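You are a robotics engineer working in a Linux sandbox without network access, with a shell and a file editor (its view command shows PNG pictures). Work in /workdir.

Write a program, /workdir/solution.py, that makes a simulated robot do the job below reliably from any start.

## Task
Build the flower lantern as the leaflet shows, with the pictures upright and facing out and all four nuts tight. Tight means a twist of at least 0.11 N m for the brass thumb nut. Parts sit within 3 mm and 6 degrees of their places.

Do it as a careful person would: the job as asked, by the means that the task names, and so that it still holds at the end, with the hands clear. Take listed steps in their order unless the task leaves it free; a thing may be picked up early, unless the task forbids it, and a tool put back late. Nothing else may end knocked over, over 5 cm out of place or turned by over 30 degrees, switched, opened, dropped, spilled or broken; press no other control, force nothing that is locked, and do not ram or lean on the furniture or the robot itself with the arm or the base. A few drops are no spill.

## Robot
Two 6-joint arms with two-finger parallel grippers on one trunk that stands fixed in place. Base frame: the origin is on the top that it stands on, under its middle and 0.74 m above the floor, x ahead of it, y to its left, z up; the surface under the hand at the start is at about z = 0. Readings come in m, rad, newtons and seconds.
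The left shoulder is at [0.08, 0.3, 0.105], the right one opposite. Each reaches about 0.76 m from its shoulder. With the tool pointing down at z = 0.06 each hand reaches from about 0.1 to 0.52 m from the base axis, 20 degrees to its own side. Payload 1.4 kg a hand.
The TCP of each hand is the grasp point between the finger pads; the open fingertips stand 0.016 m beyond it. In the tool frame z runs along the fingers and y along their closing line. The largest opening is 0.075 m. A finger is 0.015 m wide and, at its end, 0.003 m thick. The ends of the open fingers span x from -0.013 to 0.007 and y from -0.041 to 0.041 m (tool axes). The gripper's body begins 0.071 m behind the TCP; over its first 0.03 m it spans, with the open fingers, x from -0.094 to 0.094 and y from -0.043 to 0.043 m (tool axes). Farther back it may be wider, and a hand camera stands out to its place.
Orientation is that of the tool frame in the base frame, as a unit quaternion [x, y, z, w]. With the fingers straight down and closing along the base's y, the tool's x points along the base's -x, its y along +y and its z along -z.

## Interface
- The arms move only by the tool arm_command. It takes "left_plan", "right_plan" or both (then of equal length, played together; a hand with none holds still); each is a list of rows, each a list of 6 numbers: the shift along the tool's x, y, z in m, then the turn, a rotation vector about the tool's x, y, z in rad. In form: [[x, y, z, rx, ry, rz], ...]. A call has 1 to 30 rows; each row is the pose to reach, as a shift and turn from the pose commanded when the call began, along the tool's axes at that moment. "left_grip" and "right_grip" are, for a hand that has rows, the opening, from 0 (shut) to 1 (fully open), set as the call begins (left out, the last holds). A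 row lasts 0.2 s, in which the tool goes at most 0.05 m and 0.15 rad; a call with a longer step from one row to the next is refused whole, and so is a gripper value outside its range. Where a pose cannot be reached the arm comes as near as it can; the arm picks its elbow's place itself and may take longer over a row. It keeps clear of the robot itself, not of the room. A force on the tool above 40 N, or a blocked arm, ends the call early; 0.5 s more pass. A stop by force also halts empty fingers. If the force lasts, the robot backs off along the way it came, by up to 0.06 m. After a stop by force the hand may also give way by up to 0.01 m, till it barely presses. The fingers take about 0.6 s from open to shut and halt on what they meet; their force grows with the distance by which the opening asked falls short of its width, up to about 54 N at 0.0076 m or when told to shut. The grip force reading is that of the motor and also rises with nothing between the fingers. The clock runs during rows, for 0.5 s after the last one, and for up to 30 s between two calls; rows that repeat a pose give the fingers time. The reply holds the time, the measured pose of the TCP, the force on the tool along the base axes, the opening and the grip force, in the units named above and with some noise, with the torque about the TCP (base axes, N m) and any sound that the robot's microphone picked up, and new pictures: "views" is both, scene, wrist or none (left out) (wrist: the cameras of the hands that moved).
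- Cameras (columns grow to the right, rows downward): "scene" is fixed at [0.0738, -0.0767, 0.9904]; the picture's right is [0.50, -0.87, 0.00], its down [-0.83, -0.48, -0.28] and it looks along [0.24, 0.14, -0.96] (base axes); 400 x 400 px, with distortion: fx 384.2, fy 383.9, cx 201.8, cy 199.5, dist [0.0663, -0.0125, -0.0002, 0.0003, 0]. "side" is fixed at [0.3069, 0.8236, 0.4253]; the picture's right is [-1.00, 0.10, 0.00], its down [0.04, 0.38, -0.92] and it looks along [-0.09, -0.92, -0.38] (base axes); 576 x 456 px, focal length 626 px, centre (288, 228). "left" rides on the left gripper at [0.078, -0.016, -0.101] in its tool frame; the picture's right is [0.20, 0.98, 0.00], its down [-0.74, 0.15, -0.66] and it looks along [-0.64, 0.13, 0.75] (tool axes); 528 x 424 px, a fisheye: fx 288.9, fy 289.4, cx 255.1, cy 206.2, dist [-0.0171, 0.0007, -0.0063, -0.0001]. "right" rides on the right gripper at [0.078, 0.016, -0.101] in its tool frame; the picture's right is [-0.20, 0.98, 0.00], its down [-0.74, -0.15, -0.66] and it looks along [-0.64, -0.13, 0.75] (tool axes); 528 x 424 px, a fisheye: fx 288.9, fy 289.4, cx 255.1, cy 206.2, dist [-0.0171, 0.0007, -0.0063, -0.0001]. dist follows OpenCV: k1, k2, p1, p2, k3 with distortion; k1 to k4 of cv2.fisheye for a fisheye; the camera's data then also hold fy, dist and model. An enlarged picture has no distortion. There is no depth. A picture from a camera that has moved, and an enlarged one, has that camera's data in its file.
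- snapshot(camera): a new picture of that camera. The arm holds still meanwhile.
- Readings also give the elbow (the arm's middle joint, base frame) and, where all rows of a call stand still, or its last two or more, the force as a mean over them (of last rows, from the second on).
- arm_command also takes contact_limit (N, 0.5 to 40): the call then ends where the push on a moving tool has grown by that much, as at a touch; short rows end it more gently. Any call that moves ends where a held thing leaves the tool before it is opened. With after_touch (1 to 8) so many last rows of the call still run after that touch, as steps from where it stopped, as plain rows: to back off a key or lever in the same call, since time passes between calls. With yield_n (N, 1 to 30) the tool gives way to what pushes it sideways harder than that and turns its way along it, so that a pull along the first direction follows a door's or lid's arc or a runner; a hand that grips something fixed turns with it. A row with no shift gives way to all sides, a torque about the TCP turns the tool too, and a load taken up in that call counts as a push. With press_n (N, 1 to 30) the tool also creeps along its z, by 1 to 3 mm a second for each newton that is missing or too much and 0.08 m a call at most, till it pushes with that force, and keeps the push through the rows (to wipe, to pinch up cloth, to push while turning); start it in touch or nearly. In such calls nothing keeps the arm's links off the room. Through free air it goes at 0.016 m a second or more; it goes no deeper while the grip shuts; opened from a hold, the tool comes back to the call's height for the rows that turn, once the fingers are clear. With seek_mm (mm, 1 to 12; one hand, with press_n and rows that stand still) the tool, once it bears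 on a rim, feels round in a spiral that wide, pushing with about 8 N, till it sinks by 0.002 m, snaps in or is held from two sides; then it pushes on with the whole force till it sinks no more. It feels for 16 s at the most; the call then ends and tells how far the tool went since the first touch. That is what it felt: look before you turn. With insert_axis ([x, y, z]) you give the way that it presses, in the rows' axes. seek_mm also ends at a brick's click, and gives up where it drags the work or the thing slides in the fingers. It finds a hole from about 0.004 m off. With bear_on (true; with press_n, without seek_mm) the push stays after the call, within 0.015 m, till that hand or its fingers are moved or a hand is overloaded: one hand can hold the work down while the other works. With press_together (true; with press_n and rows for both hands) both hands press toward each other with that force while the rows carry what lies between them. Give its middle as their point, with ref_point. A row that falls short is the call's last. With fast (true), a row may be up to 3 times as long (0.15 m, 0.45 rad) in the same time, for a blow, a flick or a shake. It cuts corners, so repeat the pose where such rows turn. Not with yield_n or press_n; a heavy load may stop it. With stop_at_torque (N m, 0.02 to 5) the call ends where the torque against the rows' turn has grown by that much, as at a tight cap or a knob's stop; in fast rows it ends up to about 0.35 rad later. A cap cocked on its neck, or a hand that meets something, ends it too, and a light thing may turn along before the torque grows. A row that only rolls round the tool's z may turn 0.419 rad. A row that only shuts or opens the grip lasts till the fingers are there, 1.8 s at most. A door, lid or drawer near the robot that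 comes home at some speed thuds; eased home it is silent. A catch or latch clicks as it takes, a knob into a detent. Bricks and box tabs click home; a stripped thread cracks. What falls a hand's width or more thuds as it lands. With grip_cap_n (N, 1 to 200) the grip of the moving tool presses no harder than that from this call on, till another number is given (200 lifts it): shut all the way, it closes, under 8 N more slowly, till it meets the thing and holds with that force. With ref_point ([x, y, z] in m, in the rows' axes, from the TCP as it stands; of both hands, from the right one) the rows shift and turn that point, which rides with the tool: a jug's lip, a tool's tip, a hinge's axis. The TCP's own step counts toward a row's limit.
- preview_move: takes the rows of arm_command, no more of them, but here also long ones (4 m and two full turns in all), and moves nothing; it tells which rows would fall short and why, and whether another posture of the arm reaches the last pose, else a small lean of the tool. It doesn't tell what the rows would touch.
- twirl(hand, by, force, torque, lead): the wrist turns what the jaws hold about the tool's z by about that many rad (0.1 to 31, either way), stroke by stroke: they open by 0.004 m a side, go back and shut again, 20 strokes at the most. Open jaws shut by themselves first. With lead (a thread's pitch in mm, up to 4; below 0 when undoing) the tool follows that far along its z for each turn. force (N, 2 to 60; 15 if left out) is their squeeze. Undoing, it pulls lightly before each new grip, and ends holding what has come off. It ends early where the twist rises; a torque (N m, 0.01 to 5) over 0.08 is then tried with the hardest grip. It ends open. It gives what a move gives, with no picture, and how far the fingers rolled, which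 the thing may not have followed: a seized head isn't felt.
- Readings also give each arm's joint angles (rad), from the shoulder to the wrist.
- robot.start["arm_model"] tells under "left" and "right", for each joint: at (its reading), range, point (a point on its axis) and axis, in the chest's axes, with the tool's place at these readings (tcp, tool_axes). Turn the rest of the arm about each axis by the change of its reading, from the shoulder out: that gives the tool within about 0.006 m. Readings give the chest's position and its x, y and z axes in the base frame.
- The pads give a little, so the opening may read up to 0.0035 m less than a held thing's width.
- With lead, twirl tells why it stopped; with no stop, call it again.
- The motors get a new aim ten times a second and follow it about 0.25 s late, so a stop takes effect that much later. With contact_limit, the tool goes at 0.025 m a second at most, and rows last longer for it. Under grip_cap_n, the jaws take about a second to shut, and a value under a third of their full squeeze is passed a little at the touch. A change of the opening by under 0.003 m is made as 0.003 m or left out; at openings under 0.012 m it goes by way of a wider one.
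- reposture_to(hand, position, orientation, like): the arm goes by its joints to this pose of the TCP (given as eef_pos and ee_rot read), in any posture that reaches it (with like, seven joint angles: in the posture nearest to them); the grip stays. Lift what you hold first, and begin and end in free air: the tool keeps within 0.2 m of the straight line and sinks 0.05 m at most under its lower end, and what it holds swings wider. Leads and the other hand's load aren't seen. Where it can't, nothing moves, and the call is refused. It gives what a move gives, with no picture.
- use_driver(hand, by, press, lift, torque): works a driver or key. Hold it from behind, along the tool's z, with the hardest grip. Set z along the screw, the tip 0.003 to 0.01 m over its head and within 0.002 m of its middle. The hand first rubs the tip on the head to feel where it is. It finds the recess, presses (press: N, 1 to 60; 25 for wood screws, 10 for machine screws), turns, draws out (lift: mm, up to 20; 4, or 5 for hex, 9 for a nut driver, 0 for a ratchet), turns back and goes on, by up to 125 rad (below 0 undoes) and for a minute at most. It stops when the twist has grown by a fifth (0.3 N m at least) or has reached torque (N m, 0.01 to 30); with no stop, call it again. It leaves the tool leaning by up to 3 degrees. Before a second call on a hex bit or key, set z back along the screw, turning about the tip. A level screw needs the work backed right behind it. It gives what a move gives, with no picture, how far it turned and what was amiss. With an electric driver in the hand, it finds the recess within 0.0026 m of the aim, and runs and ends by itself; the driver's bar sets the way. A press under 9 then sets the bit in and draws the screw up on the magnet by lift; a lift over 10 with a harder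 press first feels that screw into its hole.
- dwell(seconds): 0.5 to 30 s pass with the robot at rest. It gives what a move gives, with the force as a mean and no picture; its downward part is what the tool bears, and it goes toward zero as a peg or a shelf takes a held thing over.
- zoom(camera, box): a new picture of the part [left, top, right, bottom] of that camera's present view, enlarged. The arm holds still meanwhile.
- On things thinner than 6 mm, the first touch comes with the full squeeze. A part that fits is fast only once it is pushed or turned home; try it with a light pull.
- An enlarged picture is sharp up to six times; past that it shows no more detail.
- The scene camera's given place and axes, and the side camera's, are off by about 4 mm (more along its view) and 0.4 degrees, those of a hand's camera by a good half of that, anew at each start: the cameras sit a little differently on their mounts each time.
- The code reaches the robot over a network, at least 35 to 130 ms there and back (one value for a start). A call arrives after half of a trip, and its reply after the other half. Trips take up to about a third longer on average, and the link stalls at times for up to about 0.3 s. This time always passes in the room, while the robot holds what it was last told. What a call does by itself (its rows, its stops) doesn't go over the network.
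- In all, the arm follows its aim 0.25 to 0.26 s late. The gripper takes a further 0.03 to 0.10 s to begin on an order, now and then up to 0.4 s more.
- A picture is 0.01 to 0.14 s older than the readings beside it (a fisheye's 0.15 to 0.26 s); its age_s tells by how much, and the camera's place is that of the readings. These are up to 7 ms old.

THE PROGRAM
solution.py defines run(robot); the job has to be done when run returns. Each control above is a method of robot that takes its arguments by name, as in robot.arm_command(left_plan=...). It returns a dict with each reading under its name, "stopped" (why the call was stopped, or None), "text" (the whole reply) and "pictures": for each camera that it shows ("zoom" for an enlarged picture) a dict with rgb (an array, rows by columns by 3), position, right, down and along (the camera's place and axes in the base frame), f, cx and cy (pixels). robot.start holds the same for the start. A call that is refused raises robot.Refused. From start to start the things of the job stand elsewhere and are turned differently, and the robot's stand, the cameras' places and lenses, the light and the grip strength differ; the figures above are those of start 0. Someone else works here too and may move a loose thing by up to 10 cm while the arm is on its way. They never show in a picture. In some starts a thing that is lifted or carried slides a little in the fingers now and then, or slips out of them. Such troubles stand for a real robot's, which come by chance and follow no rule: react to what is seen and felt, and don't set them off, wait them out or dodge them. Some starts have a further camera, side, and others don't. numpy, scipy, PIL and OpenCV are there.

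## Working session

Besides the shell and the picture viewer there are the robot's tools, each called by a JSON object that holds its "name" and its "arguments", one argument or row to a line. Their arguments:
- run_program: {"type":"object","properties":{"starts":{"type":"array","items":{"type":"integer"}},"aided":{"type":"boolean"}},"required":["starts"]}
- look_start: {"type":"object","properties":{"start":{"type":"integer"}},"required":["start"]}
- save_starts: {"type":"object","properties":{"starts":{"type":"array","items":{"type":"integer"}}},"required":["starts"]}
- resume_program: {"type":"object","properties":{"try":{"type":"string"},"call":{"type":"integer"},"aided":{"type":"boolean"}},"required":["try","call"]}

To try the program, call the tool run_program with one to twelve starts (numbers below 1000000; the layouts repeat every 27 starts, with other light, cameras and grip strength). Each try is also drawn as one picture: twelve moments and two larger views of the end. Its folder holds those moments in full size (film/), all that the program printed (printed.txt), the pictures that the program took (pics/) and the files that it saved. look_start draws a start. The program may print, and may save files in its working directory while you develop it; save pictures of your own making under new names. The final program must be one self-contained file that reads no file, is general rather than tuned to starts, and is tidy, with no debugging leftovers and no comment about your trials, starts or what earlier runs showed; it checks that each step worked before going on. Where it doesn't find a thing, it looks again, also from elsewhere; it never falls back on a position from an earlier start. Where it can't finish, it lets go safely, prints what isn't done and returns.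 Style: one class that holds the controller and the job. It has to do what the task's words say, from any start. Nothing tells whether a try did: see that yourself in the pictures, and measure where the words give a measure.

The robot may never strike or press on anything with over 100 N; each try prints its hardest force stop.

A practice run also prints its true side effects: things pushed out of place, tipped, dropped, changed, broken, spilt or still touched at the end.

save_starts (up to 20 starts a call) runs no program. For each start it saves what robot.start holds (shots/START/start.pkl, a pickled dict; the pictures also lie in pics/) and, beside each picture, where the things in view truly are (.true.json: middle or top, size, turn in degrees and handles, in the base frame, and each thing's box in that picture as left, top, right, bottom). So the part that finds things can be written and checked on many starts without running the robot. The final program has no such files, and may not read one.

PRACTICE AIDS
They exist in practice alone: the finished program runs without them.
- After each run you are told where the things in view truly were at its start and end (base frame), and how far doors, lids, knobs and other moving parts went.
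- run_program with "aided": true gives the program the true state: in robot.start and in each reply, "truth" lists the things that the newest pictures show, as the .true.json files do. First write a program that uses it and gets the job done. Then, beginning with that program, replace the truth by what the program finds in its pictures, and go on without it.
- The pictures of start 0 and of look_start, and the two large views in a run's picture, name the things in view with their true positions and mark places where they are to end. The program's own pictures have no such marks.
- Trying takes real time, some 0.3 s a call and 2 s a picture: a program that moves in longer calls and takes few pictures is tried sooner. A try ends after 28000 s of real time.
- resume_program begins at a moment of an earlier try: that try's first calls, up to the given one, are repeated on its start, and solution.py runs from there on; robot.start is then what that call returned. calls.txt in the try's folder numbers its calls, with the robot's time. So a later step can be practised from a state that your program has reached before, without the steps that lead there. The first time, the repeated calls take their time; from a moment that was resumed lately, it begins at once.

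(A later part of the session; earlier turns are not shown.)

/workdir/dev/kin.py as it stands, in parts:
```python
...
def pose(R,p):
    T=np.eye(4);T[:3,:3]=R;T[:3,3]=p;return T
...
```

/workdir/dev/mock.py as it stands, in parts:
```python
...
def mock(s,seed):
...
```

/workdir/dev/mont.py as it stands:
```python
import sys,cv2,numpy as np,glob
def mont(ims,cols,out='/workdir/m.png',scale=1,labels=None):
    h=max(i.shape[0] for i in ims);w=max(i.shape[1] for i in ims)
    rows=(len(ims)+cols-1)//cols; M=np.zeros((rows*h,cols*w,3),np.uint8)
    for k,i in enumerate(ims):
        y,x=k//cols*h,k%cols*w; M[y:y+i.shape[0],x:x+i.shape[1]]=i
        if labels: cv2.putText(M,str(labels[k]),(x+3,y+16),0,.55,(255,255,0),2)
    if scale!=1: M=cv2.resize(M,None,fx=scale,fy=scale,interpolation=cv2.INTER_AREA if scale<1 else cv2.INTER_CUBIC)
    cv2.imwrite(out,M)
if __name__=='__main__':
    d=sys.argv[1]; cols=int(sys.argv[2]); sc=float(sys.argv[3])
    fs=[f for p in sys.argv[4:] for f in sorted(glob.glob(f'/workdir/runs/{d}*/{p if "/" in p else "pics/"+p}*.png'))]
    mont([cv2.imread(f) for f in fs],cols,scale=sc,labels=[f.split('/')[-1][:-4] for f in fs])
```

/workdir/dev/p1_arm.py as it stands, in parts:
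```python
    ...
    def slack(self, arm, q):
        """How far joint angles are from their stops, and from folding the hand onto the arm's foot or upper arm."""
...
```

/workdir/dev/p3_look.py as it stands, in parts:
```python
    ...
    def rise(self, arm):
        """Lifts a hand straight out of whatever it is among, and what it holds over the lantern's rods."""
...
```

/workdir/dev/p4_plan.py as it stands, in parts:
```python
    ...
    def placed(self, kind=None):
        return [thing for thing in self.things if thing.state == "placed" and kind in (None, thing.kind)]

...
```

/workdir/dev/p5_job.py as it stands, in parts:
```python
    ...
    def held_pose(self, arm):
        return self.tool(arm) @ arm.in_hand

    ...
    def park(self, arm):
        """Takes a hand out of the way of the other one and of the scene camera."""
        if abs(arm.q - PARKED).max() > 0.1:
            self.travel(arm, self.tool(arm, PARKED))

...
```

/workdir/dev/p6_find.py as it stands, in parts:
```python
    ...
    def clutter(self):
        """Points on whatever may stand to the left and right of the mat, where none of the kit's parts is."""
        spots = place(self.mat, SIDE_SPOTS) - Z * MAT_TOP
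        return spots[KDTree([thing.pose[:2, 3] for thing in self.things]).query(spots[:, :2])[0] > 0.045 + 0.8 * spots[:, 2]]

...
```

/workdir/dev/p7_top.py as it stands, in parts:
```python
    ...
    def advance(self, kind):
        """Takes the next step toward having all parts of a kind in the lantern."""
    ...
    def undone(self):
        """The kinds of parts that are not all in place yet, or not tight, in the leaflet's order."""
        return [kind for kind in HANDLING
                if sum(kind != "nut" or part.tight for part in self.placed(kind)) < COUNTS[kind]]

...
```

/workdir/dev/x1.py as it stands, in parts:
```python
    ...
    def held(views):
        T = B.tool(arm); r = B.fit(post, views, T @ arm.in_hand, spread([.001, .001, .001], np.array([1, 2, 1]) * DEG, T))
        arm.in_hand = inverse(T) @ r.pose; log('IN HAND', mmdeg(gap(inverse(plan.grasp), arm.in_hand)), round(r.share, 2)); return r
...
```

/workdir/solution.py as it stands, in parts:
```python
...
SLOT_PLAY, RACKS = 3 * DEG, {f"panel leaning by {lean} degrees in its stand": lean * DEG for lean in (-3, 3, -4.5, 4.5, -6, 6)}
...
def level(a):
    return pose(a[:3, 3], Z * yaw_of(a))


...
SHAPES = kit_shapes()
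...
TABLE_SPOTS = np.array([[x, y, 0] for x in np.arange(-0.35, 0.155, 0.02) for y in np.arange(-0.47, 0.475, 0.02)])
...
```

```bash
cd /workdir/dev; cat > t50.py <<'E'
from mock import *
B,R=mock(0,300)
B.unseen=np.ones(len(TABLE_SPOTS)); B.keep=lambda *a:0
for t in B.things:
    t.seat=None
    if t.kind=='panel': t.pose=level(t.pose); t.shape=SHAPES[list(RACKS)[0]]
B.things=[t for t in B.things if t.kind!='stand']
B.relocate=lambda *a,**k: True
B.ceiling=B.clutter()
for a in B.arms.values(): B.rise(a)
for a in B.arms.values(): B.park(a)
while len(B.placed('panel'))<3: B.advance(B.undone()[0])
for n in ('enter','settle','sink'):
    def f(arm,*a,old=getattr(B,n),n=n,**k):
        r=old(arm,*a,**k); print(n,r,arm.q,B.slack(arm,arm.q),(B.held_pose(arm)-B.base.pose@arm.held.seat)[:3,3]*1e3 if arm.held else ''); return r
    setattr(B,n,f)
B.advance('panel')
E
python3 t50.py 2>&1 | head -30
```

```text
settle True [0.16 0.31 1.48 1.42 2.3  1.79] 0.11805071363744224 
settle True [0.15 0.39 1.54 1.35 2.29 1.77] 0.18205725495447744 
settle True [ 0.26  0.22  1.31  1.33  0.83 -1.11] 0.20648713652664452 [ -0.5   -1.56 103.  ]
enter -8.23352574233771e-05 [ 0.26  0.21  1.35  1.29  0.83 -1.11] 0.24459049723769288 [ 1.01 -1.81 94.66]
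settle False [ 0.26  0.21  1.35  1.3   0.83 -1.12] 0.23785774627787748 [ 1.01  0.03 94.62]
enter inf [ 0.26  0.21  1.35  1.3   0.83 -1.12] 0.23785774627787748 [ 1.01  0.03 94.62]
settle False [ 0.26  0.22  1.31  1.33  0.83 -1.11] 0.2062116645216252 [  1.01  -0.92 102.66]
enter inf [ 0.26  0.22  1.31  1.33  0.83 -1.11] 0.2062116645216252 [  1.01  -0.92 102.66]
settle False [ 0.26  0.22  1.31  1.33  0.83 -1.11] 0.20766506972459875 [  1.07  -1.63 102.71]
enter inf [ 0.26  0.22  1.31  1.33  0.83 -1.11] 0.20766506972459875 [  1.07  -1.63 102.71]
settle False [ 0.26  0.22  1.31  1.33  0.83 -1.11] 0.20475295409586924 [  0.77  -0.43 102.62]
enter inf [ 0.26  0.22  1.31  1.33  0.83 -1.11] 0.20475295409586924 [  0.77  -0.43 102.62]
settle False [ 0.26  0.22  1.3   1.33  0.83 -1.11] 0.2091110630377735 [  1.14  -2.32 102.76]
enter inf [ 0.26  0.22  1.3   1.33  0.83 -1.11] 0.2091110630377735 [  1.14  -2.32 102.76]
settle False [ 0.26  0.22  1.31  1.33  0.83 -1.12] 0.2032890357591144 [  0.7    0.26 102.58]
enter inf [ 0.26  0.22  1.31  1.33  0.83 -1.12] 0.2032890357591144 [  0.7    0.26 102.58]
settle False [ 0.26  0.22  1.31  1.33  0.83 -1.11] 0.2062116645216272 [  0.93  -0.91 102.58]
enter inf [ 0.26  0.22  1.31  1.33  0.83 -1.11] 0.2062116645216272 [  0.93  -0.91 102.58]
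settle False [ 0.26  0.22  1.31  1.33  0.83 -1.11] 0.2062116645216283 [  0.93  -0.91 102.58]
enter inf [ 0.26  0.22  1.31  1.33  0.83 -1.11] 0.2062116645216283 [  0.93  -0.91 102.58]
settle False [ 0.26  0.22  1.31  1.33  0.83 -1.11] 0.207664317601161 [  1.15  -1.42 102.63]
enter inf [ 0.26  0.22  1.31  1.33  0.83 -1.11] 0.207664317601161 [  1.15  -1.42 102.63]
settle False [ 0.26  0.22  1.31  1.33  0.83 -1.11] 0.20475261592484073 [  0.8   -0.36 102.58]
enter inf [ 0.26  0.22  1.31  1.33  0.83 -1.11] 0.20475261592484073 [  0.8   -0.36 102.58]
settle False [ 0.26  0.22  1.3   1.33  0.83 -1.11] 0.20911129629725966 [  1.18  -2.24 102.73]
enter inf [ 0.26  0.22  1.3   1.33  0.83 -1.11] 0.20911129629725966 [  1.18  -2.24 102.73]
settle False [ 0.26  0.22  1.31  1.33  0.83 -1.12] 0.20328878695674013 [  0.7    0.27 102.58]
enter inf [ 0.26  0.22  1.31  1.33  0.83 -1.12] 0.20328878695674013 [  0.7    0.27 102.58]
settle False [ 0.26  0.22  1.31  1.33  0.83 -1.11] 0.20621166452162876 [  0.93  -0.91 102.58]
enter inf [ 0.26  0.22  1.31  1.33  0.83 -1.11] 0.20621166452162876 [  0.93  -0.91 102.58]
```

```bash
cd /workdir/runs/035_start173; awk -F'[][ ]' '$2>=425 && $2<=667' log.txt | grep -v "fit post\|fit panel held\|explored\|grid\|STATE" | cut -c1-150 | awk '!/share 0.0 /' | head -150
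```

```text
[425 534s 1194r]    fit panel loose [ 0.22  0.08  0.15]mm [ 0.05 -0.1  -0.02]deg share 0.82 122
[425 534s 1194r] TOOK panel opening 0.0022 [ 0.83  0.22 -1.08]mm [-0.05  0.19  0.08]deg
[425 534s 1194r]    GRIPPED T[ 5.3 -7.8 -0.3] tilt 0.2/0
[429 540s 1207r]    fit base loose [ 0.47 -0.53 -0.41]mm [ 0.    0.01 -0.16]deg share 0.6 140
[429 540s 1207r]    HELD [-0.32  0.04 -0.1 ]mm [-0.02 -0.09 -0.01]deg T[ 5.7 -8.1 -0.1] tilt 0.1/0
[429 540s 1207r]    REL panel [   5.57   10.98  122.91]mm [ 0.13  0.02 -0.44]deg F [-0.1  1.3 -1.4]
[432 543s 1213r]    fit base loose [-0.25  0.21 -0.25]mm [ 0.01  0.01  0.03]deg share 0.59 146
[432 543s 1214r]    HELD [-0.29  0.04 -0.09]mm [-0.02 -0.08 -0.01]deg T[ 5.4 -9.  -0.6] tilt 0.3/0
[432 543s 1214r]    REL panel [   0.48    2.96  104.29]mm [ 0.24  0.19  0.21]deg F [-0.1  1.1 -1.8]
[439 551s 1229r]    lag -1.2 F [-0.8 -1.1  0.6]
[445 557s 1243r]    lag 3.9 F [-0.4  2.1 -1.8]
[448 559s 1249r]    fit base loose [ 0.39 -0.57 -0.4 ]mm [ 0.    0.01 -0.14]deg share 0.45 141
[448 559s 1249r]    fit base loose [ 2.51 -4.58 -0.06]mm [-0.01  0.02  2.95]deg share 0.47 109
[448 559s 1249r]    HELD [-0.84  0.07  0.18]mm [-0.02 -0.31  0.  ]deg T[ 5.6 -8.5  0.4] tilt 1.3/1
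[448 559s 1249r]    REL panel [ -4.52   5.42 107.01]mm [-0.87 -0.92 -3.04]deg F [-1.   1.7 -1.9]
[451 562s 1258r]    fit base loose [ 0.72  0.17 -0.04]mm [-0.01  0.02 -0.17]deg share 0.41 155
[451 562s 1259r]    fit base loose [-4.47  6.72  0.09]mm [ 0.01 -0.02 -2.42]deg share 0.62 139
[451 562s 1259r]    HELD [-0.3   0.06 -0.07]mm [-0.02 -0.07  0.  ]deg T[ 5.3 -8.8  0.2] tilt 0.3/0
[451 562s 1259r]    REL panel [  7.26  -3.96 104.74]mm [ 0.27 -0.21  3.17]deg F [-0.7  0.6 -1.2]
[454 566s 1270r]    fit base loose [ 0.36  0.28  0.  ]mm [-0.   -0.   -3.03]deg share 0.36 39
[454 566s 1270r]    fit base loose [-3.23 -0.92 -0.  ]mm [ 0.   -0.   -1.22]deg share 0.29 52
[454 566s 1270r]    fit base loose [ 5.12 -7.24  0.02]mm [-0.    0.    2.75]deg share 0.43 46
[454 566s 1270r] TROUBLE the lantern is not where it was advance:1903 install:1599 insert:1570 sight:1509 view_lantern:1330
[463 585s 1322r]    fit base lost [-0.4   0.21  0.07]mm [ 0.03  0.01 -0.79]deg share 0.71 368
[463 585s 1322r] FOUND base[ 366 -140    9]t0 T[ 4.9 -8.1 -0.3] tilt 0.0/0
[463 585s 1322r] SURVEYED lost: []
[463 585s 1322r] == INSTALL panel left held cost 0.5
[467 596s 1340r]    fit base loose [ 0.37 -0.67 -0.29]mm [ 0.02  0.01  0.24]deg share 0.66 128
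[467 596s 1340r]    HELD [-1.8  0.1 -0.6]mm [-0.    0.84 -0.02]deg T[ 13.  -16.5   7.4] tilt 0.6/13
[467 596s 1340r]    REL panel [   8.66    8.31  129.32]mm [ 0.24  0.6  -1.19]deg F [-2.3  3.7 -2.9]
[470 600s 1351r]    fit base loose [-0.59  0.27  0.27]mm [ 0.   -0.04 -0.61]deg share 0.51 171
[470 600s 1351r]    HELD [-1.64  0.07 -0.34]mm [ 0.01  0.86 -0.02]deg T[ 12.8 -16.1   7.2] tilt 0.7/13
[470 600s 1351r]    REL panel [   2.97    2.89  104.52]mm [ 0.54 -0.5   0.98]deg F [-0.1  2.6 -1.7]
[480 610s 1384r]    not settled
[480 610s 1384r]    lag inf F [-0.1  0.8 -0.4]
[483 611s 1391r]    fit base loose [-0.42  0.12  0.1 ]mm [ 0.   -0.   -0.05]deg share 0.53 166
[483 611s 1391r]    HELD [-1.5   0.08 -0.37]mm [ 0.01  0.93 -0.  ]deg T[ 11.3 -15.9   8. ] tilt 5.6/7
[483 611s 1391r]    REL panel [   1.81    2.73  108.72]mm [-3.56 -4.33  0.14]deg F [-0.7  1.4 -0.4]
[486 615s 1405r]    fit base loose [ 0.52 -0.5   0.02]mm [ 0.01 -0.02  0.1 ]deg share 0.45 172
[486 615s 1405r]    fit base loose [ 0.3  -0.39  0.04]mm [-0.   -0.02  0.05]deg share 0.45 172
[486 615s 1405r]    fit base loose [ 0.63 -0.57 -0.07]mm [ 0.   -0.02  0.12]deg share 0.47 172
[486 615s 1405r]    HELD [-1.54  0.07 -0.29]mm [ 0.01  0.92 -0.  ]deg T[ 12.  -15.7   7.1] tilt 0.5/13
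[486 615s 1406r]    REL panel [   2.      2.34  106.76]mm [ 0.13 -0.48  0.16]deg F [-0.4  2.2 -0.8]
[496 625s 1437r]    not settled
[496 625s 1437r]    lag inf F [-0.6  1.5 -1.2]
[499 626s 1444r]    fit base loose [ 1.12  1.   -0.02]mm [-0.01  0.01 -0.4 ]deg share 0.47 73
[499 626s 1445r]    HELD [-0.1   0.02 -0.29]mm [ 0.01  2.25 -0.02]deg T[ 12.  -15.4   7.5] tilt 4.7/7
[499 626s 1445r]    REL panel [   1.1     2.32  106.29]mm [-2.85 -3.7   1.24]deg F [-0.3  1.  -0.8]
[502 629s 1458r]    fit base loose [-0.07  0.07 -0.09]mm [-0.    0.    2.03]deg share 0.54 130
[502 629s 1458r]    HELD [-0.12  0.03 -0.35]mm [ 0.01  2.27 -0.01]deg T[ 11.5 -16.4   7.2] tilt 0.4/11
[502 629s 1458r]    REL panel [   0.37    2.15  105.93]mm [-0.02 -0.37 -0.84]deg F [-1.1  1.6 -2.1]
[512 639s 1490r]    not settled
[512 639s 1490r]    lag inf F [-1.   3.  -2.2]
[515 640s 1497r]    fit base loose [ 0.61 -0.58 -0.16]mm [ 0.01  0.01 -2.13]deg share 0.54 70
[515 640s 1497r]    HELD [-0.16  0.04 -0.4 ]mm [ 0.    2.28 -0.01]deg T[ 11.6 -15.3   7.9] tilt 5.8/6
[515 640s 1497r]    REL panel [   2.82    0.17  106.89]mm [-3.74 -4.46  1.15]deg F [ 0.4  0.   0.2]
[525 650s 1531r]    not settled
[525 650s 1531r]    lag inf F [-1.7  3.9 -2.8]
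[528 651s 1537r]    fit base loose [-0.85  0.48 -0.02]mm [-0.01 -0.    0.28]deg share 0.62 61
[528 651s 1537r]    HELD [-0.15  0.09 -0.46]mm [ 0.    2.3  -0.01]deg T[ 11.3 -14.8   7.8] tilt 5.9/6
[528 651s 1537r]    REL panel [   2.17    0.24  107.7 ]mm [-3.95 -4.35  0.16]deg F [ 2.  -3.   2.7]
[538 660s 1569r]    not settled
[538 660s 1569r]    lag inf F [ 0.9  0.9 -1.3]
[541 662s 1576r]    fit base loose [-0.42 -0.35 -0.09]mm [-0.    0.    0.53]deg share 0.69 58
[541 662s 1577r]    HELD [-0.13  0.08 -0.45]mm [ 0.    2.3  -0.01]deg T[ 11.5 -15.    8.1] tilt 5.9/6
[541 662s 1577r]    REL panel [   2.55    0.56  110.07]mm [-3.98 -4.4  -0.58]deg F [ 2.5 -4.   2.4]
[551 671s 1607r]    not settled
[551 671s 1607r]    lag inf F [ 0.5  0.3  0.4]
[554 672s 1613r]    fit base loose [-0.02 -0.29 -0.14]mm [ 0.01 -0.01  0.21]deg share 0.73 70
[554 672s 1613r]    HELD [-0.19  0.08 -0.45]mm [ 0.01  2.29 -0.01]deg T[ 11.3 -14.8   8.2] tilt 6.1/6
[554 672s 1613r]    REL panel [   1.41    2.12  108.22]mm [-3.96 -4.67 -0.25]deg F [ 0.6  1.4 -0.8]
[557 676s 1626r]    fit base loose [ 0.48  0.42 -0.11]mm [-0.01  0.01  1.29]deg share 0.53 139
[557 676s 1626r]    HELD [-0.21  0.1  -0.49]mm [ 0.01  2.31 -0.01]deg T[ 12.2 -15.7   6.3] tilt 0.4/12
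[557 676s 1626r]    REL panel [   0.43    3.32  106.02]mm [ 0.26 -0.3   0.01]deg F [-0.4  2.4 -1.7]
[567 685s 1659r]    not settled
[567 685s 1659r]    lag inf F [-0.1  1.5 -0.6]
[570 686s 1666r]    fit base loose [-0.14 -0.82 -0.04]mm [ 0.    0.   -1.12]deg share 0.4 73
[570 686s 1666r]    fit base loose [-4.16 10.3  -0.01]mm [-0.   -0.    6.64]deg share 0.5 14
[570 686s 1666r]    HELD [-0.2   0.1  -0.46]mm [ 0.01  2.32 -0.01]deg T[ 11.7 -14.8   8. ] tilt 6.1/6
[570 686s 1666r]    REL panel [  2.72  -5.18 106.87]mm [-3.72 -4.85 -6.56]deg F [-0.4  0.4 -0.6]
[580 696s 1697r]    not settled
[580 696s 1697r]    lag inf F [ 0.3  1.2  0.3]
[583 697s 1704r]    fit base loose [-0.29  0.09 -0.02]mm [-0.   -0.   -1.57]deg share 0.27 55
[583 697s 1704r]    fit base loose [-3.02 -1.23 -0.04]mm [-0.   0.  -4.5]deg share 0.42 59
[583 697s 1704r]    fit base loose [ 5.68  8.65  0.  ]mm [-0.    0.    8.01]deg share 0.14 14
[583 697s 1704r] TROUBLE the lantern is not where it was advance:1884 install:1599 insert:1570 sight:1509 view_lantern:1330
[592 716s 1752r]    fit base lost [  2.85 -10.61   0.05]mm [ 0.03 -0.   -7.81]deg share 0.65 340
[595 719s 1760r]    fit base lost [  2.85 -10.58   0.06]mm [ 0.04 -0.   -7.84]deg share 0.65 503
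[595 719s 1760r] FOUND base[ 365 -140    9]t0 T[ 5.4 -8.5 -0.4] tilt 0.0/0
[595 719s 1760r] SURVEYED lost: []
[595 719s 1760r] == INSTALL panel left held cost 1.4
[599 730s 1780r]    fit base loose [ 0.05 -0.17 -0.03]mm [-0.   -0.   -0.08]deg share 0.6 136
[599 730s 1780r]    HELD [15.15  0.16 -4.25]mm [-0.    9.78  0.  ]deg T[ 5.7 -8.7 -0.3] tilt 7.3/7
[599 730s 1780r]    REL panel [ -1.55  14.28 114.74]mm [ 4.92  5.38 -0.48]deg F [ 0.5 -2.1  1.2]
[602 734s 1787r]    fit base loose [ 0.    0.26  0.03]mm [-0.   -0.    0.08]deg share 0.76 46
[602 734s 1787r]    HELD [16.04  0.15 -4.38]mm [-0.   10.57  0.  ]deg T[ 5.2 -8.4 -0.7] tilt 0.5/0
[602 734s 1787r]    REL panel [   0.11    0.78  105.86]mm [ 0.4   0.29  0.21]deg F [-1.3  1.2  0. ]
[608 741s 1798r]    lag 0.8 F [ 1.1 -1.1  0.7]
[612 745s 1810r]    lag 3.1 F [ 0.1  0.8 -1. ]
[615 747s 1818r]    fit base loose [ 0.17  0.07  0.  ]mm [-0.    0.    0.03]deg share 0.75 36
[615 747s 1818r]    HELD [15.95  0.12 -4.33]mm [ 0.   10.52 -0.01]deg T[ 4.8 -7.7 -0.1] tilt 0.9/1
[615 747s 1819r]    REL panel [ -0.74   0.54 107.49]mm [-0.7  -0.54 -0.13]deg F [-0.9  0.6 -0.5]
[619 752s 1827r]    lag 1.7 F [ 1.9 -4.7  0.7]
[622 755s 1841r]    lag 3.8 F [-0.9  1.5 -0.1]
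[625 757s 1847r]    fit base loose [-0.13  0.05  0.09]mm [ 0.   -0.01 -0.  ]deg share 0.71 42
[625 757s 1847r]    HELD [15.93  0.13 -4.34]mm [-0.   10.52 -0.01]deg T[ 5.5 -8.1 -0.6] tilt 1.2/2
[625 757s 1847r]    REL panel [  0.23  -0.06 107.96]mm [-0.91 -0.74  0.02]deg F [-0.7  1.2 -0.7]
[628 761s 1853r]    lag 1.6 F [ 0.8 -0.5  0.6]
[635 768s 1871r]    lag 1.6 F [-1.   1.7 -1.3]
[639 772s 1889r]    fit base loose [-0.02 -0.47  0.01]mm [-0.   -0.   -0.24]deg share 0.88 17
[639 772s 1889r]    HELD [16.04  0.1  -4.2 ]mm [-0.02 10.56 -0.  ]deg T[ 4.9 -7.9 -0.8] tilt 0.4/1
[639 772s 1889r]    REL panel [-0.72 -0.32  1.77]mm [-0.3  -0.2   0.53]deg F [-0.2  0.4  1.3]
[642 774s 1899r]    fit base loose [ 0.01  0.01  0.  ]mm [-0.   -0.    0.09]deg share 0.85 13
[642 774s 1899r]    HELD [16.04  0.09 -4.21]mm [-0.02 10.56 -0.  ]deg T[ 5.5 -8.6 -0.2] tilt 0.6/1
[642 774s 1899r]    REL panel [ 0.13 -0.82  0.38]mm [-0.37 -0.41  0.31]deg F [ 0.2  0.3  1.4]
[646 778s 1909r]    fit base loose [-0.53  0.15 -0.07]mm [ 0.01 -0.01  0.44]deg share 0.83 30
[646 778s 1909r] TROUBLE the panel is not seen in its place advance:1884 install:1605
[667 807s 1951r]    fit panel lost [ 0.02  0.01  0.33]mm [ 0.39 -0.06 -0.4 ]deg share 0.83 94
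[667 807s 1952r] SURVEYED lost: []
[667 807s 1952r] == INSTALL frame right at [ 439.29 -317.65   17.81] lean 10 cost 0.9
```

```bash
cd /workdir/dev; cat dm.py | head -20; python3 dm.py 035_start173 4 0.72 429 432 448 451 454 467 470 599
```

```text
import sys,glob,cv2
from mont import mont
d=glob.glob(f'/workdir/runs/{sys.argv[1]}')[0]; cols=int(sys.argv[2]); sc=float(sys.argv[3]); fs=[]
for a in sys.argv[4:]:
    lo,hi=(a.split('-')+[a])[:2]
    for n in range(int(lo),int(hi)+1): fs+=(glob.glob(f'{d}/dbg/{n:04d}.jpg') or sorted(glob.glob(f'{d}/pics/{n:03d}_*.png')))[:1]
mont([cv2.imread(f) for f in fs],cols,scale=sc,labels=[f.split('/')[-1][:-4] for f in fs]); print(len(fs))
8
```

```bash
cd /workdir/dev; cat p2_see.py
```

```text
    # ------------------------------------------------------------------ cameras

    @staticmethod
    def make_view(camera, picture):
        u, _, vt = np.linalg.svd(np.array([picture["right"], picture["down"], picture["along"]], float).T)
        read = pose(picture["position"], u @ vt)
        rgb = cv2.GaussianBlur(np.asarray(picture["rgb"], np.float32), (0, 0), 0.8)
        return Record(camera=camera, rgb=rgb, read=read, pose=read, model=picture.get("model"),
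                      dist=picture.get("dist"), f=np.array([picture["f"], picture.get("fy", picture["f"])]),
                      c=np.array([picture["cx"], picture["cy"]]) - 0.5, size=np.array(rgb.shape[1::-1]),
                      fields={}, hand=[])

    @staticmethod
    def project(view, points):
        p = (np.asarray(points, float) - view.pose[:3, 3]) @ view.pose[:3, :3]
        if view.model == "fisheye":
            angle = np.arctan2(np.linalg.norm(p[..., :2], axis=-1), p[..., 2])[..., None]
            return unit(p[..., :2]) * angle * (1 + view.dist[0] * angle ** 2) * view.f + view.c
        flat = p[..., :2] / np.maximum(p[..., 2:], 1e-4)
        if view.model:
            flat = flat * (1 + view.dist[0] * np.minimum((flat ** 2).sum(-1, keepdims=True), 1))
        return flat * view.f + view.c

    @staticmethod
    def rays(view, pixels):
        """The directions, in the camera's axes, of pixels of an enlarged picture."""
        flat = (np.asarray(pixels, float) - view.c) / view.f
        return unit(np.concatenate([flat, np.ones_like(flat[..., :1])], -1))

    def on_level(self, view, pixels, z):
        rays = self.rays(view, pixels) @ view.pose[:3, :3].T
        return view.pose[:3, 3] + rays * (z - view.pose[2, 3]) / np.minimum(rays[..., 2:], -1e-3)

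    @staticmethod
    def sample(image, pixels):
        pixels = np.asarray(pixels, np.float32)
        return cv2.remap(image, pixels if pixels.ndim == 3 else pixels[None], None, cv2.INTER_LINEAR,
                         borderMode=cv2.BORDER_REPLICATE)

    @staticmethod
    def is_green(rgb):
        r, g, b = np.moveaxis(rgb + 4, -1, 0)
        return (g > 1.2 * r) & (g > 1.02 * b) & (b > 0.85 * r)

    # ------------------------------------------------------------------ a camera's place, from the mat's grid

    def grid_points(self, view):
        """Rays to points on the grid's lines, and for each the mat's axis that its line crosses."""
        green = self.is_green(cv2.GaussianBlur(view.rgb, (0, 0), 1.0))
        green = cv2.erode(green.astype(np.uint8), np.ones((5, 5), np.uint8), borderValue=0)
        rows, columns = np.nonzero(green[::6, ::6])
        pixels, axes = [np.zeros((0, 2))], [np.zeros(0, int)]
        seen = place(inverse(self.mat), self.on_level(view, np.c_[columns, rows] * 6, MAT_TOP))[:, :2]
        seen = seen[(abs(seen) < MAT_HALF + 0.03).all(1)]
        if len(seen) > 30 and np.ptp(seen, axis=0).min() > 0.01:
            grey, step = np.log(view.rgb.sum(-1) + 20), 0.4 * MM
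            for axis in (0, 1):
                def pixel(a, b):
                    return self.project(view, self.mat[:3, 3] + a[..., None] * self.mat[:3, axis]
                                        + b[..., None] * self.mat[:3, 1 - axis]).astype(np.float32)
                across = np.arange(seen[:, axis].min(), seen[:, axis].max(), step)
                along = np.arange(seen[:, 1 - axis].min(), seen[:, 1 - axis].max(), MM)
                flat = pixel(*np.meshgrid(across, along))
                free = cv2.erode(cv2.remap(green, flat, None, cv2.INTER_NEAREST), np.ones((7, 11), np.uint8),
                                 borderValue=0)[::4] > 0
                level = cv2.blur(self.sample(grey, flat), (1, 7))[::4]
                level = ndimage.gaussian_filter1d(level, 1.3, axis=1)
                left, right = level - np.roll(level, 4, 1), level - np.roll(level, -4, 1)
                ridge = left + right
                i, j = np.nonzero((free & (np.minimum(left, right) > 0.012)
                                   & (ridge == cv2.dilate(ridge, np.ones((1, 41), np.uint8))))[:, 1:-1])
                a, b, c = ridge[i, j], ridge[i, j + 1], ridge[i, j + 2]
                pixels.append(pixel(across[j + 1] + 0.5 * step * (a - c) / np.minimum(a - 2 * b + c, -1e-6), along[::4][i]))
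                axes.append(np.full(len(i), axis))
        return self.rays(view, np.concatenate(pixels)), np.concatenate(axes)

    def grid_misfit(self, camera, rays, axes):
        """How far each grid point lies from its line, the change of that with the camera's pose, and its range."""
        directions, across = rays @ camera[:3, :3].T, self.mat[:3, :3].T[axes]
        reach = directions * (camera[2, 3] - MAT_TOP) / np.maximum(-directions[:, 2:], 1e-3)
        coordinate = ((camera[:3, 3] + reach - self.mat[:3, 3]) * across).sum(1) + axes * PITCH / 2
        index = np.floor(coordinate / PITCH)
        odd = np.where(axes == 0, np.isin(index, ODD_LINES[0]), np.isin(index, ODD_LINES[1]))
        slope = across - np.outer((directions * across).sum(1) / np.minimum(directions[:, 2], -1e-3), Z)
        return (coordinate - (index + 0.5) * PITCH + (odd - 0.5) * 0.48 * MM, np.c_[slope, np.cross(reach, slope)],
                np.linalg.norm(reach, axis=1) * np.linalg.norm(slope, axis=1))

    def fit_grid(self, view, prior):
        """The camera's pose that puts the grid points on the lines, with its information matrix; or None."""
        rays, axes = self.grid_points(view)
        if min(np.sum(axes == 0), np.sum(axes == 1)) < 8 or len(axes) < 40:
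            return None
        some = self.rng.permutation(len(axes))[:240]
        count = int(np.clip(2e7 * np.trace(prior[3:, 3:]) - 200, 1, 12000))
        steps = self.rng.normal(size=(count, 6)) @ np.linalg.cholesky(prior).T
        steps[0] = 0
        turned = Rotation.from_rotvec(steps[:, 3:]).as_matrix().transpose(0, 2, 1)
        directions = (rays[some] @ view.pose[:3, :3].T @ turned @ self.mat[:3, :3]).astype(np.float32)
        phase = (directions[:, np.arange(len(some)), axes[some]] / np.maximum(-directions[..., 2], 0.05)
                 * (view.pose[2, 3] + steps[:, 2:3] - MAT_TOP).astype(np.float32) * np.float32(2 * np.pi / PITCH))
        member = np.eye(2)[axes[some]]
        order = np.argsort(-np.hypot(np.cos(phase) @ member, np.sin(phase) @ member).sum(1))
        best, hold = None, np.linalg.inv(prior) / 25
        for step in steps[order[:4]]:
            camera = nudge(view.pose, step)
            wave = np.exp(2j * np.pi * self.grid_misfit(camera, rays, axes)[0] / PITCH) @ np.eye(2)[axes]
            camera[:3, 3] -= self.mat[:3, :2] @ np.angle(wave) * PITCH / (2 * np.pi)
            for width in np.array([3, 2, 1.5, 1, 0.7, 0.5, 0.4, 0.3, 0.3]) * MM:
                misfit, slope, distance = self.grid_misfit(camera, rays, axes)
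                noise = np.hypot(0.25 * distance / view.f[0], 0.05 * MM)
                weight = (1 + (misfit / np.maximum(width, 2 * noise)) ** 2) ** -2 / noise ** 2
                information = slope.T @ (slope * weight[:, None])
                camera = nudge(camera, -np.linalg.solve(information + hold, slope.T @ (weight * misfit)))
            share = np.mean(abs(misfit) < np.minimum(3 * noise, 1.2 * MM))
            if share > 0.6 and (best is None or share > best.share):
                best = Record(pose=camera, information=information / 4, share=share)
        if best:
            lines = np.round((best.pose[:3, 3] - view.pose[:3, 3]) @ self.mat[:3, :2] / PITCH)
            best.pose[:3, 3] -= self.mat[:3, :2] @ lines * PITCH
        return best

    # ------------------------------------------------------------------ a part's place, from its edges

    @staticmethod
    def hidden(eye, points, blockers):
        """Which points lie behind or in one of the blockers: each a pose, the planes of a solid and a margin."""
        covered = np.zeros(len(points), bool)
        for at, planes, margin in blockers:
            normals = planes[:, :3] @ at[:3, :3].T
            start = normals @ (eye - at[:3, 3]) + planes[:, 3] - margin
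            rate = (points - eye) @ normals.T + 1e-12
            cut = -start / rate
            enter, leave = np.where(rate < 0, cut, 0).max(1), np.where(rate > 0, cut, 9).min(1)
            covered |= (enter < leave) & (leave > 0) & (enter < 1 - 2.5 * MM / np.linalg.norm(points - eye, axis=1))
        return covered

    def outline(self, view, edges, at, blockers=None):
        """A shape's edge samples in a view: which show, their pixels, normals and motion with the pose."""
        eye, axes = view.pose[:3, 3], at[:3, :3].T
        points, along, face_a, face_b = place(at, edges[:, :3]), *(edges[:, i:i + 3] @ axes for i in (3, 6, 9))
        sight = eye - points
        sees_a, sees_b = [(unit(sight) * face).sum(1) for face in (face_a, face_b)]
        is_barrel, outward = ~edges[:, 6:9].any(1), unit(np.cross(along, sight))
        sign = np.where(is_barrel, edges[:, 11], np.sign((outward * (face_a + face_b)).sum(1)))
        bulge = np.where((~is_barrel & (np.minimum(sees_a, sees_b) > 0))[:, None], unit(face_a + face_b), outward * sign[:, None])
        points = points + edges[:, 12:] * (bulge - (face_a + face_b) * ~is_barrel[:, None])
        pixels = self.project(view, points)
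        local = (points - eye) @ view.pose[:3, :3]
        depth = np.maximum(local[:, 2], 1e-3)
        shift = (view.pose[:3, :2].T - (local[:, :2] / depth[:, None])[..., None] * view.pose[:3, 2]) * (view.f[0] / depth)[:, None, None]
        tangent = (shift @ along[..., None])[..., 0]
        scale = view.f[0] / depth
        shows = ((is_barrel | (np.maximum(sees_a, sees_b) > 0.1)) & (depth > 0.02) & (np.linalg.norm(tangent, axis=1) > 0.25 * scale)
                 & (pixels > 3).all(1) & (pixels < view.size - 4).all(1))
        if blockers and shows.any():
            shows[shows] = ~self.hidden(eye, points[shows], blockers)
        return Record(shows=shows, points=points, pixels=pixels, normals=unit(tangent[:, ::-1] * [1, -1]), scale=scale,
                      motion=np.concatenate([shift, np.cross((points - at[:3, 3])[:, None], shift)], -1))

    @staticmethod
    def edge_field(view, blur):
        """Thin edges as vectors of twice their direction, blurred so that a clear edge still peaks at about 1."""
        if 0 not in view.fields:
            dx, dy = [cv2.Sobel(view.rgb, cv2.CV_32F, i, 1 - i) / 8 for i in (1, 0)]
            tensor = cv2.GaussianBlur(np.dstack([(dx * dx - dy * dy).sum(-1), (2 * dx * dy).sum(-1)]), (0, 0), 0.8)
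            size = np.sqrt(np.hypot(tensor[..., 0], tensor[..., 1])) + 1e-6
            angle = 0.5 * np.arctan2(tensor[..., 1], tensor[..., 0])
            here = np.dstack(np.meshgrid(*[np.arange(n, dtype=np.float32) for n in view.size]))
            across = np.dstack([np.cos(angle), np.sin(angle)])
            crest = np.all([size >= cv2.remap(size, here + s * across, None, cv2.INTER_LINEAR) for s in (1, -1)], axis=0)
            view.grain = float(np.median(size))
            floor = 3.5 * view.grain + 0.008 * view.rgb.sum(-1)
            view.fields[0] = tensor * (crest / (size ** 2 + floor ** 2))[..., None]
        if blur not in view.fields:
            field = cv2.GaussianBlur(view.fields[0], (0, 0), blur) * 2.5 * blur
            view.fields[blur] = field / np.maximum(np.hypot(field[..., :1], field[..., 1:]), 1)
        return view.fields[blur]

    def search(self, views, edges, at, prior, blockers):
        """The pose within the prior whose edges meet the most edges in the pictures, by annealed sampling."""
        root, seen = np.linalg.cholesky(prior), []
        for view, blocking in zip(views, blockers):
            trace = self.outline(view, edges, at, blocking)
            some = self.rng.permutation(np.flatnonzero(trace.shows))[:220]
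            if len(some) > 5:
                (nx, ny), motion = trace.normals[some].T, trace.motion[some] @ root
                seen.append((view, trace.pixels[some], motion, np.c_[nx * nx - ny * ny, 2 * nx * ny].astype(np.float32),
                             np.sqrt((motion ** 2).sum((1, 2)).mean())))
        if not seen:
            return at
        kept, width, widest = np.zeros((1, 6)), 1.3, max(entry[4] for entry in seen)
        while True:
            count = 1500 if len(kept) == 1 else 500
            draws = np.r_[kept, kept[self.rng.integers(len(kept), size=count)] + width * self.rng.normal(size=(count, 6))]
            score = 0
            for view, pixels, motion, double, extent in seen:
                field = self.edge_field(view, min((1.2, 2.0, 3.5, 6.0), key=lambda b: abs(b - 0.25 * width * extent)))
                moved = pixels + (draws @ motion.reshape(-1, 6).T).reshape(len(draws), -1, 2)
                score = score + np.maximum((self.sample(field, moved) * double).sum(-1), 0).sum(1)
            score = score / sum(len(entry[1]) for entry in seen) - 0.004 * (draws ** 2).sum(1)
            kept, width = draws[np.argsort(-score)[:25]], width * 0.55
            if width * widest < 1.0:
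                return nudge(at, root @ kept[0])

    def match(self, view, trace, reach):
        """For the samples that show: the offset in pixels to the nearest clear edge, and how clear it is."""
        self.edge_field(view, 0)
        pixels, normals = trace.pixels[trace.shows], trace.normals[trace.shows]
        offsets = np.arange(-reach - 2, reach + 2.1, 0.5)
        track = pixels[:, None] + offsets[:, None] * normals[:, None]
        rows = [self.sample(view.rgb, track + s * normals[:, None, ::-1] * [1, -1]) for s in (-1.5, 0, 1.5)]
        profile = sum(rows) / 3
        across = np.linalg.norm(profile[:, 3:] - profile[:, :-3], axis=-1) / 1.5
        along = np.linalg.norm(rows[0] - rows[2], axis=-1)[:, 2:-1] / 3
        floor = 2.5 * view.grain + 0.005 * profile.sum(-1)[:, 2:-1]
        clear = (across ** 2 / (across ** 2 + floor ** 2) * (across > 1.5 * along))[:, 1:-1]
        a, b, c = across[:, :-2], across[:, 1:-1], across[:, 2:]
        where = offsets[2:-3] + 0.25 + 0.25 * (a - c) / np.minimum(a - 2 * b + c, -1e-6)
        peak = (b >= a) & (b > c) & (b > 0.25 * b.max(1, keepdims=True))
        pick = np.arange(len(b)), np.argmax(peak * clear * np.exp(-0.5 * np.minimum((where / reach) ** 2, 50)), axis=1)
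        return np.clip(where[pick], -20, 20), (peak * clear)[pick]

    def fit(self, thing, views, mean, prior):
        """Fits a thing's edges in the pictures, within a prior round a pose: its pose and the share of edges that were met."""
        def blockers(at):
            return [others + [(at, planes, -0.8 * MM) for planes in thing.shape.solids] + view.hand for view in views]

        edges, others, hold = thing.shape.edges, self.blockers(thing), np.linalg.inv(prior)
        at = self.search(views, edges, mean, prior, blockers(mean))
        showing = [self.outline(view, edges, at, blocking).shows for view, blocking in zip(views, blockers(at))]
        for reach in (4.0, 3.0, 2.5, 2.0, 2.0, 2.0):
            information, pull, met = hold.copy(), hold @ gap(at, mean), [np.zeros(0)]
            for view, shows in zip(views, showing):
                trace = self.outline(view, edges, at)
                trace.shows &= shows
                if trace.shows.any():
                    offset, clear = self.match(view, trace, reach)
                    noise = np.hypot(0.35, 0.08 * MM * trace.scale[trace.shows])
                    weight = clear ** 2 / (1 + (offset / (0.75 * reach * noise)) ** 2) ** 2 / (2 * noise) ** 2
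                    slope = (trace.normals[trace.shows, None] @ trace.motion[trace.shows])[:, 0]
                    information += slope.T @ (slope * weight[:, None])
                    pull += slope.T @ (weight * offset)
                    met.append((clear > 0.4) & (abs(offset) < 0.4 + 1.6 * noise))
            at = nudge(at, np.linalg.solve(information, pull))
        met = np.concatenate(met)
        return Record(pose=at, count=len(met), share=met.sum() / max(len(met), 12))
```

View /workdir/m.png

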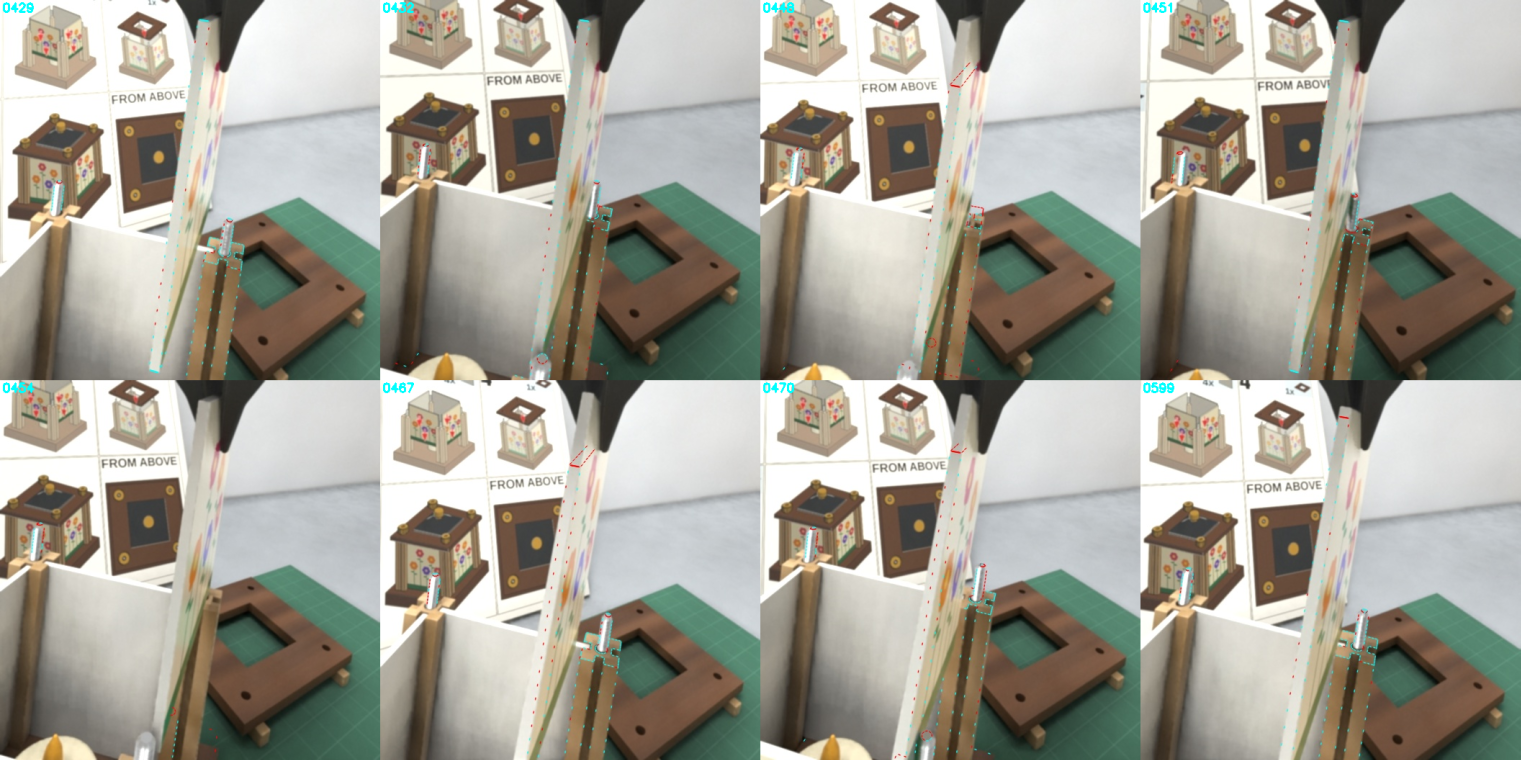

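```bash
cd /workdir/runs; awk -F'[][ ]' '$2==467 || $2==470 || $2==599|| $2==646' 035_start173/log.txt | grep "fit panel" | cut -c1-120; grep -h "== INSTALL panel" 03[3-5]*/log.txt | grep -o "lean -\?[0-9]*" | sort | uniq -c | sort -k3n | tr '\n' ';'; echo; for k in candle post frame nut roof; do echo -n "$k: "; grep -h "== INSTALL $k" 03[3-5]*/log.txt | grep -o "lean -\?[0-9]*" | sort | uniq -c | sort -k3n | tr -s ' ' | tr '\n' ';'; echo; done; grep -c "not settled" 03[45]*/log.txt | tr '\n' ' '; awk -F'[][ ]' '$2>=962 && $2<=975' 035_start173/log.txt | cut -c1-130 | head -20
```

```text
[467 596s 1340r]    fit panel held [ 0.09 -0.11  0.03]mm [-0.05 -0.04  0.  ]deg share 0.26 170
[467 596s 1340r]    fit panel held [ 1.41 -1.44 -1.88]mm [-0.15 -0.15  0.  ]deg share 0.4 172
[467 596s 1340r]    fit panel held [ 1.24 -1.25  1.83]mm [ 0.12  0.12  0.  ]deg share 0.4 170
[467 596s 1340r]    fit panel held [ 0.56 -0.57  5.31]mm [ 0.62  0.64 -0.  ]deg share 0.41 172
[467 596s 1340r]    fit panel held [ 1.4  -1.4   0.42]mm [-0.88 -0.88  0.01]deg share 0.26 157
[467 596s 1340r]    fit panel held [-1.16  1.06 -4.55]mm [ 0.43  0.44  0.  ]deg share 0.32 169
[467 596s 1340r]    fit panel held [-0.91  0.86 -0.9 ]mm [ 0.36  0.37 -0.  ]deg share 0.31 171
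[470 600s 1351r]    fit panel held [-0.    0.02 -0.01]mm [-0. -0. -0.]deg share 0.49 146
[470 600s 1351r]    fit panel held [ 0.48 -0.4  -2.95]mm [-0.92 -0.98 -0.02]deg share 0.46 146
[470 600s 1351r]    fit panel held [ 0.04 -0.04  0.24]mm [-0.22 -0.23 -0.  ]deg share 0.48 146
[470 600s 1351r]    fit panel held [-0.47  0.38  3.73]mm [ 0.25  0.27  0.  ]deg share 0.49 146
[470 600s 1351r]    fit panel held [-0.69  0.52  7.36]mm [ 0.59  0.63  0.01]deg share 0.48 146
[470 600s 1351r]    fit panel held [-0.5   0.49 -0.22]mm [-0.52 -0.55 -0.01]deg share 0.3 128
[470 600s 1351r]    fit panel held [-1.54  1.45  1.45]mm [ 0.01  0.02 -0.  ]deg share 0.31 130
[599 730s 1780r]    fit panel held [-0.03  0.08  0.01]mm [-0.01 -0.01 -0.01]deg share 0.15 172
[599 730s 1780r]    fit panel held [ 5.21 -5.16 -3.73]mm [-4.07 -4.12  0.03]deg share 0.43 170
[599 730s 1780r]    fit panel held [ 4.84 -4.78 -0.38]mm [-3.58 -3.62  0.03]deg share 0.43 168
[599 730s 1780r]    fit panel held [ 4.35 -4.27  3.04]mm [-3.11 -3.14  0.02]deg share 0.42 168
[599 730s 1780r]    fit panel held [-9.4   9.33 -0.83]mm [ 5.31  5.36 -0.05]deg share 0.82 148
[599 730s 1780r]    fit panel held [-9.7   9.64  0.88]mm [ 5.38  5.43 -0.05]deg share 0.61 147
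[599 730s 1780r]    fit panel held [-9.35  9.38  4.56]mm [ 5.18  5.21 -0.05]deg share 0.61 147
[646 778s 1909r]    fit panel placed [ 0.  0.  0.]mm [ 0.  0.  0.]deg share 0.0 0
     22 lean 20;     24 lean 25;      3 lean 30;      2 lean 45;
candle:  1 lean 15; 16 lean 20; 4 lean 25; 1 lean 30;
post:  15 lean 20; 31 lean 25; 14 lean 30; 3 lean 35; 1 lean 40; 1 lean 45;
frame:  3 lean 5; 9 lean 10; 2 lean 15;
nut:  1 lean -5; 1 lean 0; 46 lean 10; 10 lean 15;
roof:  3 lean 10; 8 lean 15;
034_start145/log.txt:0 034_start149/log.txt:0 034_start163/log.txt:1 034_start168/log.txt:0 034_start170/log.txt:0 034_start189/log.txt:0 035_start165/log.txt:1 035_start166/log.txt:0 035_start167/log.txt:0 035_start169/log.txt:0 035_start171/log.txt:0 035_start173/log.txt:8 035_start174/log.txt:0 035_start178/log.txt:0 [962 1279s 2973r]    TWIST 0.211 [ 0.   -0.6  11.18 14.3  16.36 16.61 21.01 21.07 20.13 18.02]
[964 1279s 2974r]    grid right [ 0.29 -0.32 -0.07]mm [ 0.06  0.04 -0.1 ]deg 1.0 sd [ 0.2   0.18  0.25]
[964 1279s 2975r]    fit frame placed [ 3.66  3.75  0.05]mm [ 0.01 -0.   -0.42]deg share 0.87 15
[964 1279s 2975r]    fit base loose [-0.08  0.08 -0.  ]mm [-0.   -0.    0.12]deg share 0.5 7
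[964 1279s 2975r]    fit nut placed [-0.44 -0.54 -4.16]mm [ 0.01 -0.01 -0.  ]deg share 0.41 83
[964 1279s 2975r]    nut False [-0.03 -0.37  0.35]mm 
[964 1279s 2975r] TROUBLE a nut is not seen on its rod advance:1887 fasten:1868 screw:1656
[965 1281s 2976r] STATE saved {'arm_command': 2397, 'snapshot': 2, 'zoom': 353} cpu 158
[969 1284s 2980r]    grid right [ 0.09 -0.23  0.41]mm [-0.03  0.06  0.11]deg 1.0 sd [ 0.27  0.21  0.23]
[969 1284s 2981r] explored right 1
[972 1287s 2985r]    grid right [-0.2   0.29 -0.51]mm [-0.08 -0.02 -0.03]deg 1.0 sd [ 0.22  0.17  0.16]
[972 1287s 2985r] explored right 2
[975 1292s 2990r]    grid right [-0.21  0.25 -0.13]mm [ 0.04 -0.02  0.06]deg 1.0 sd [ 0.34  0.35  0.25]
[975 1292s 2990r] explored right 3
```

```bash
cd /workdir/dev; python3 dm.py 035_start173 3 0.9 645 646 963 964 
```

```text
4
```

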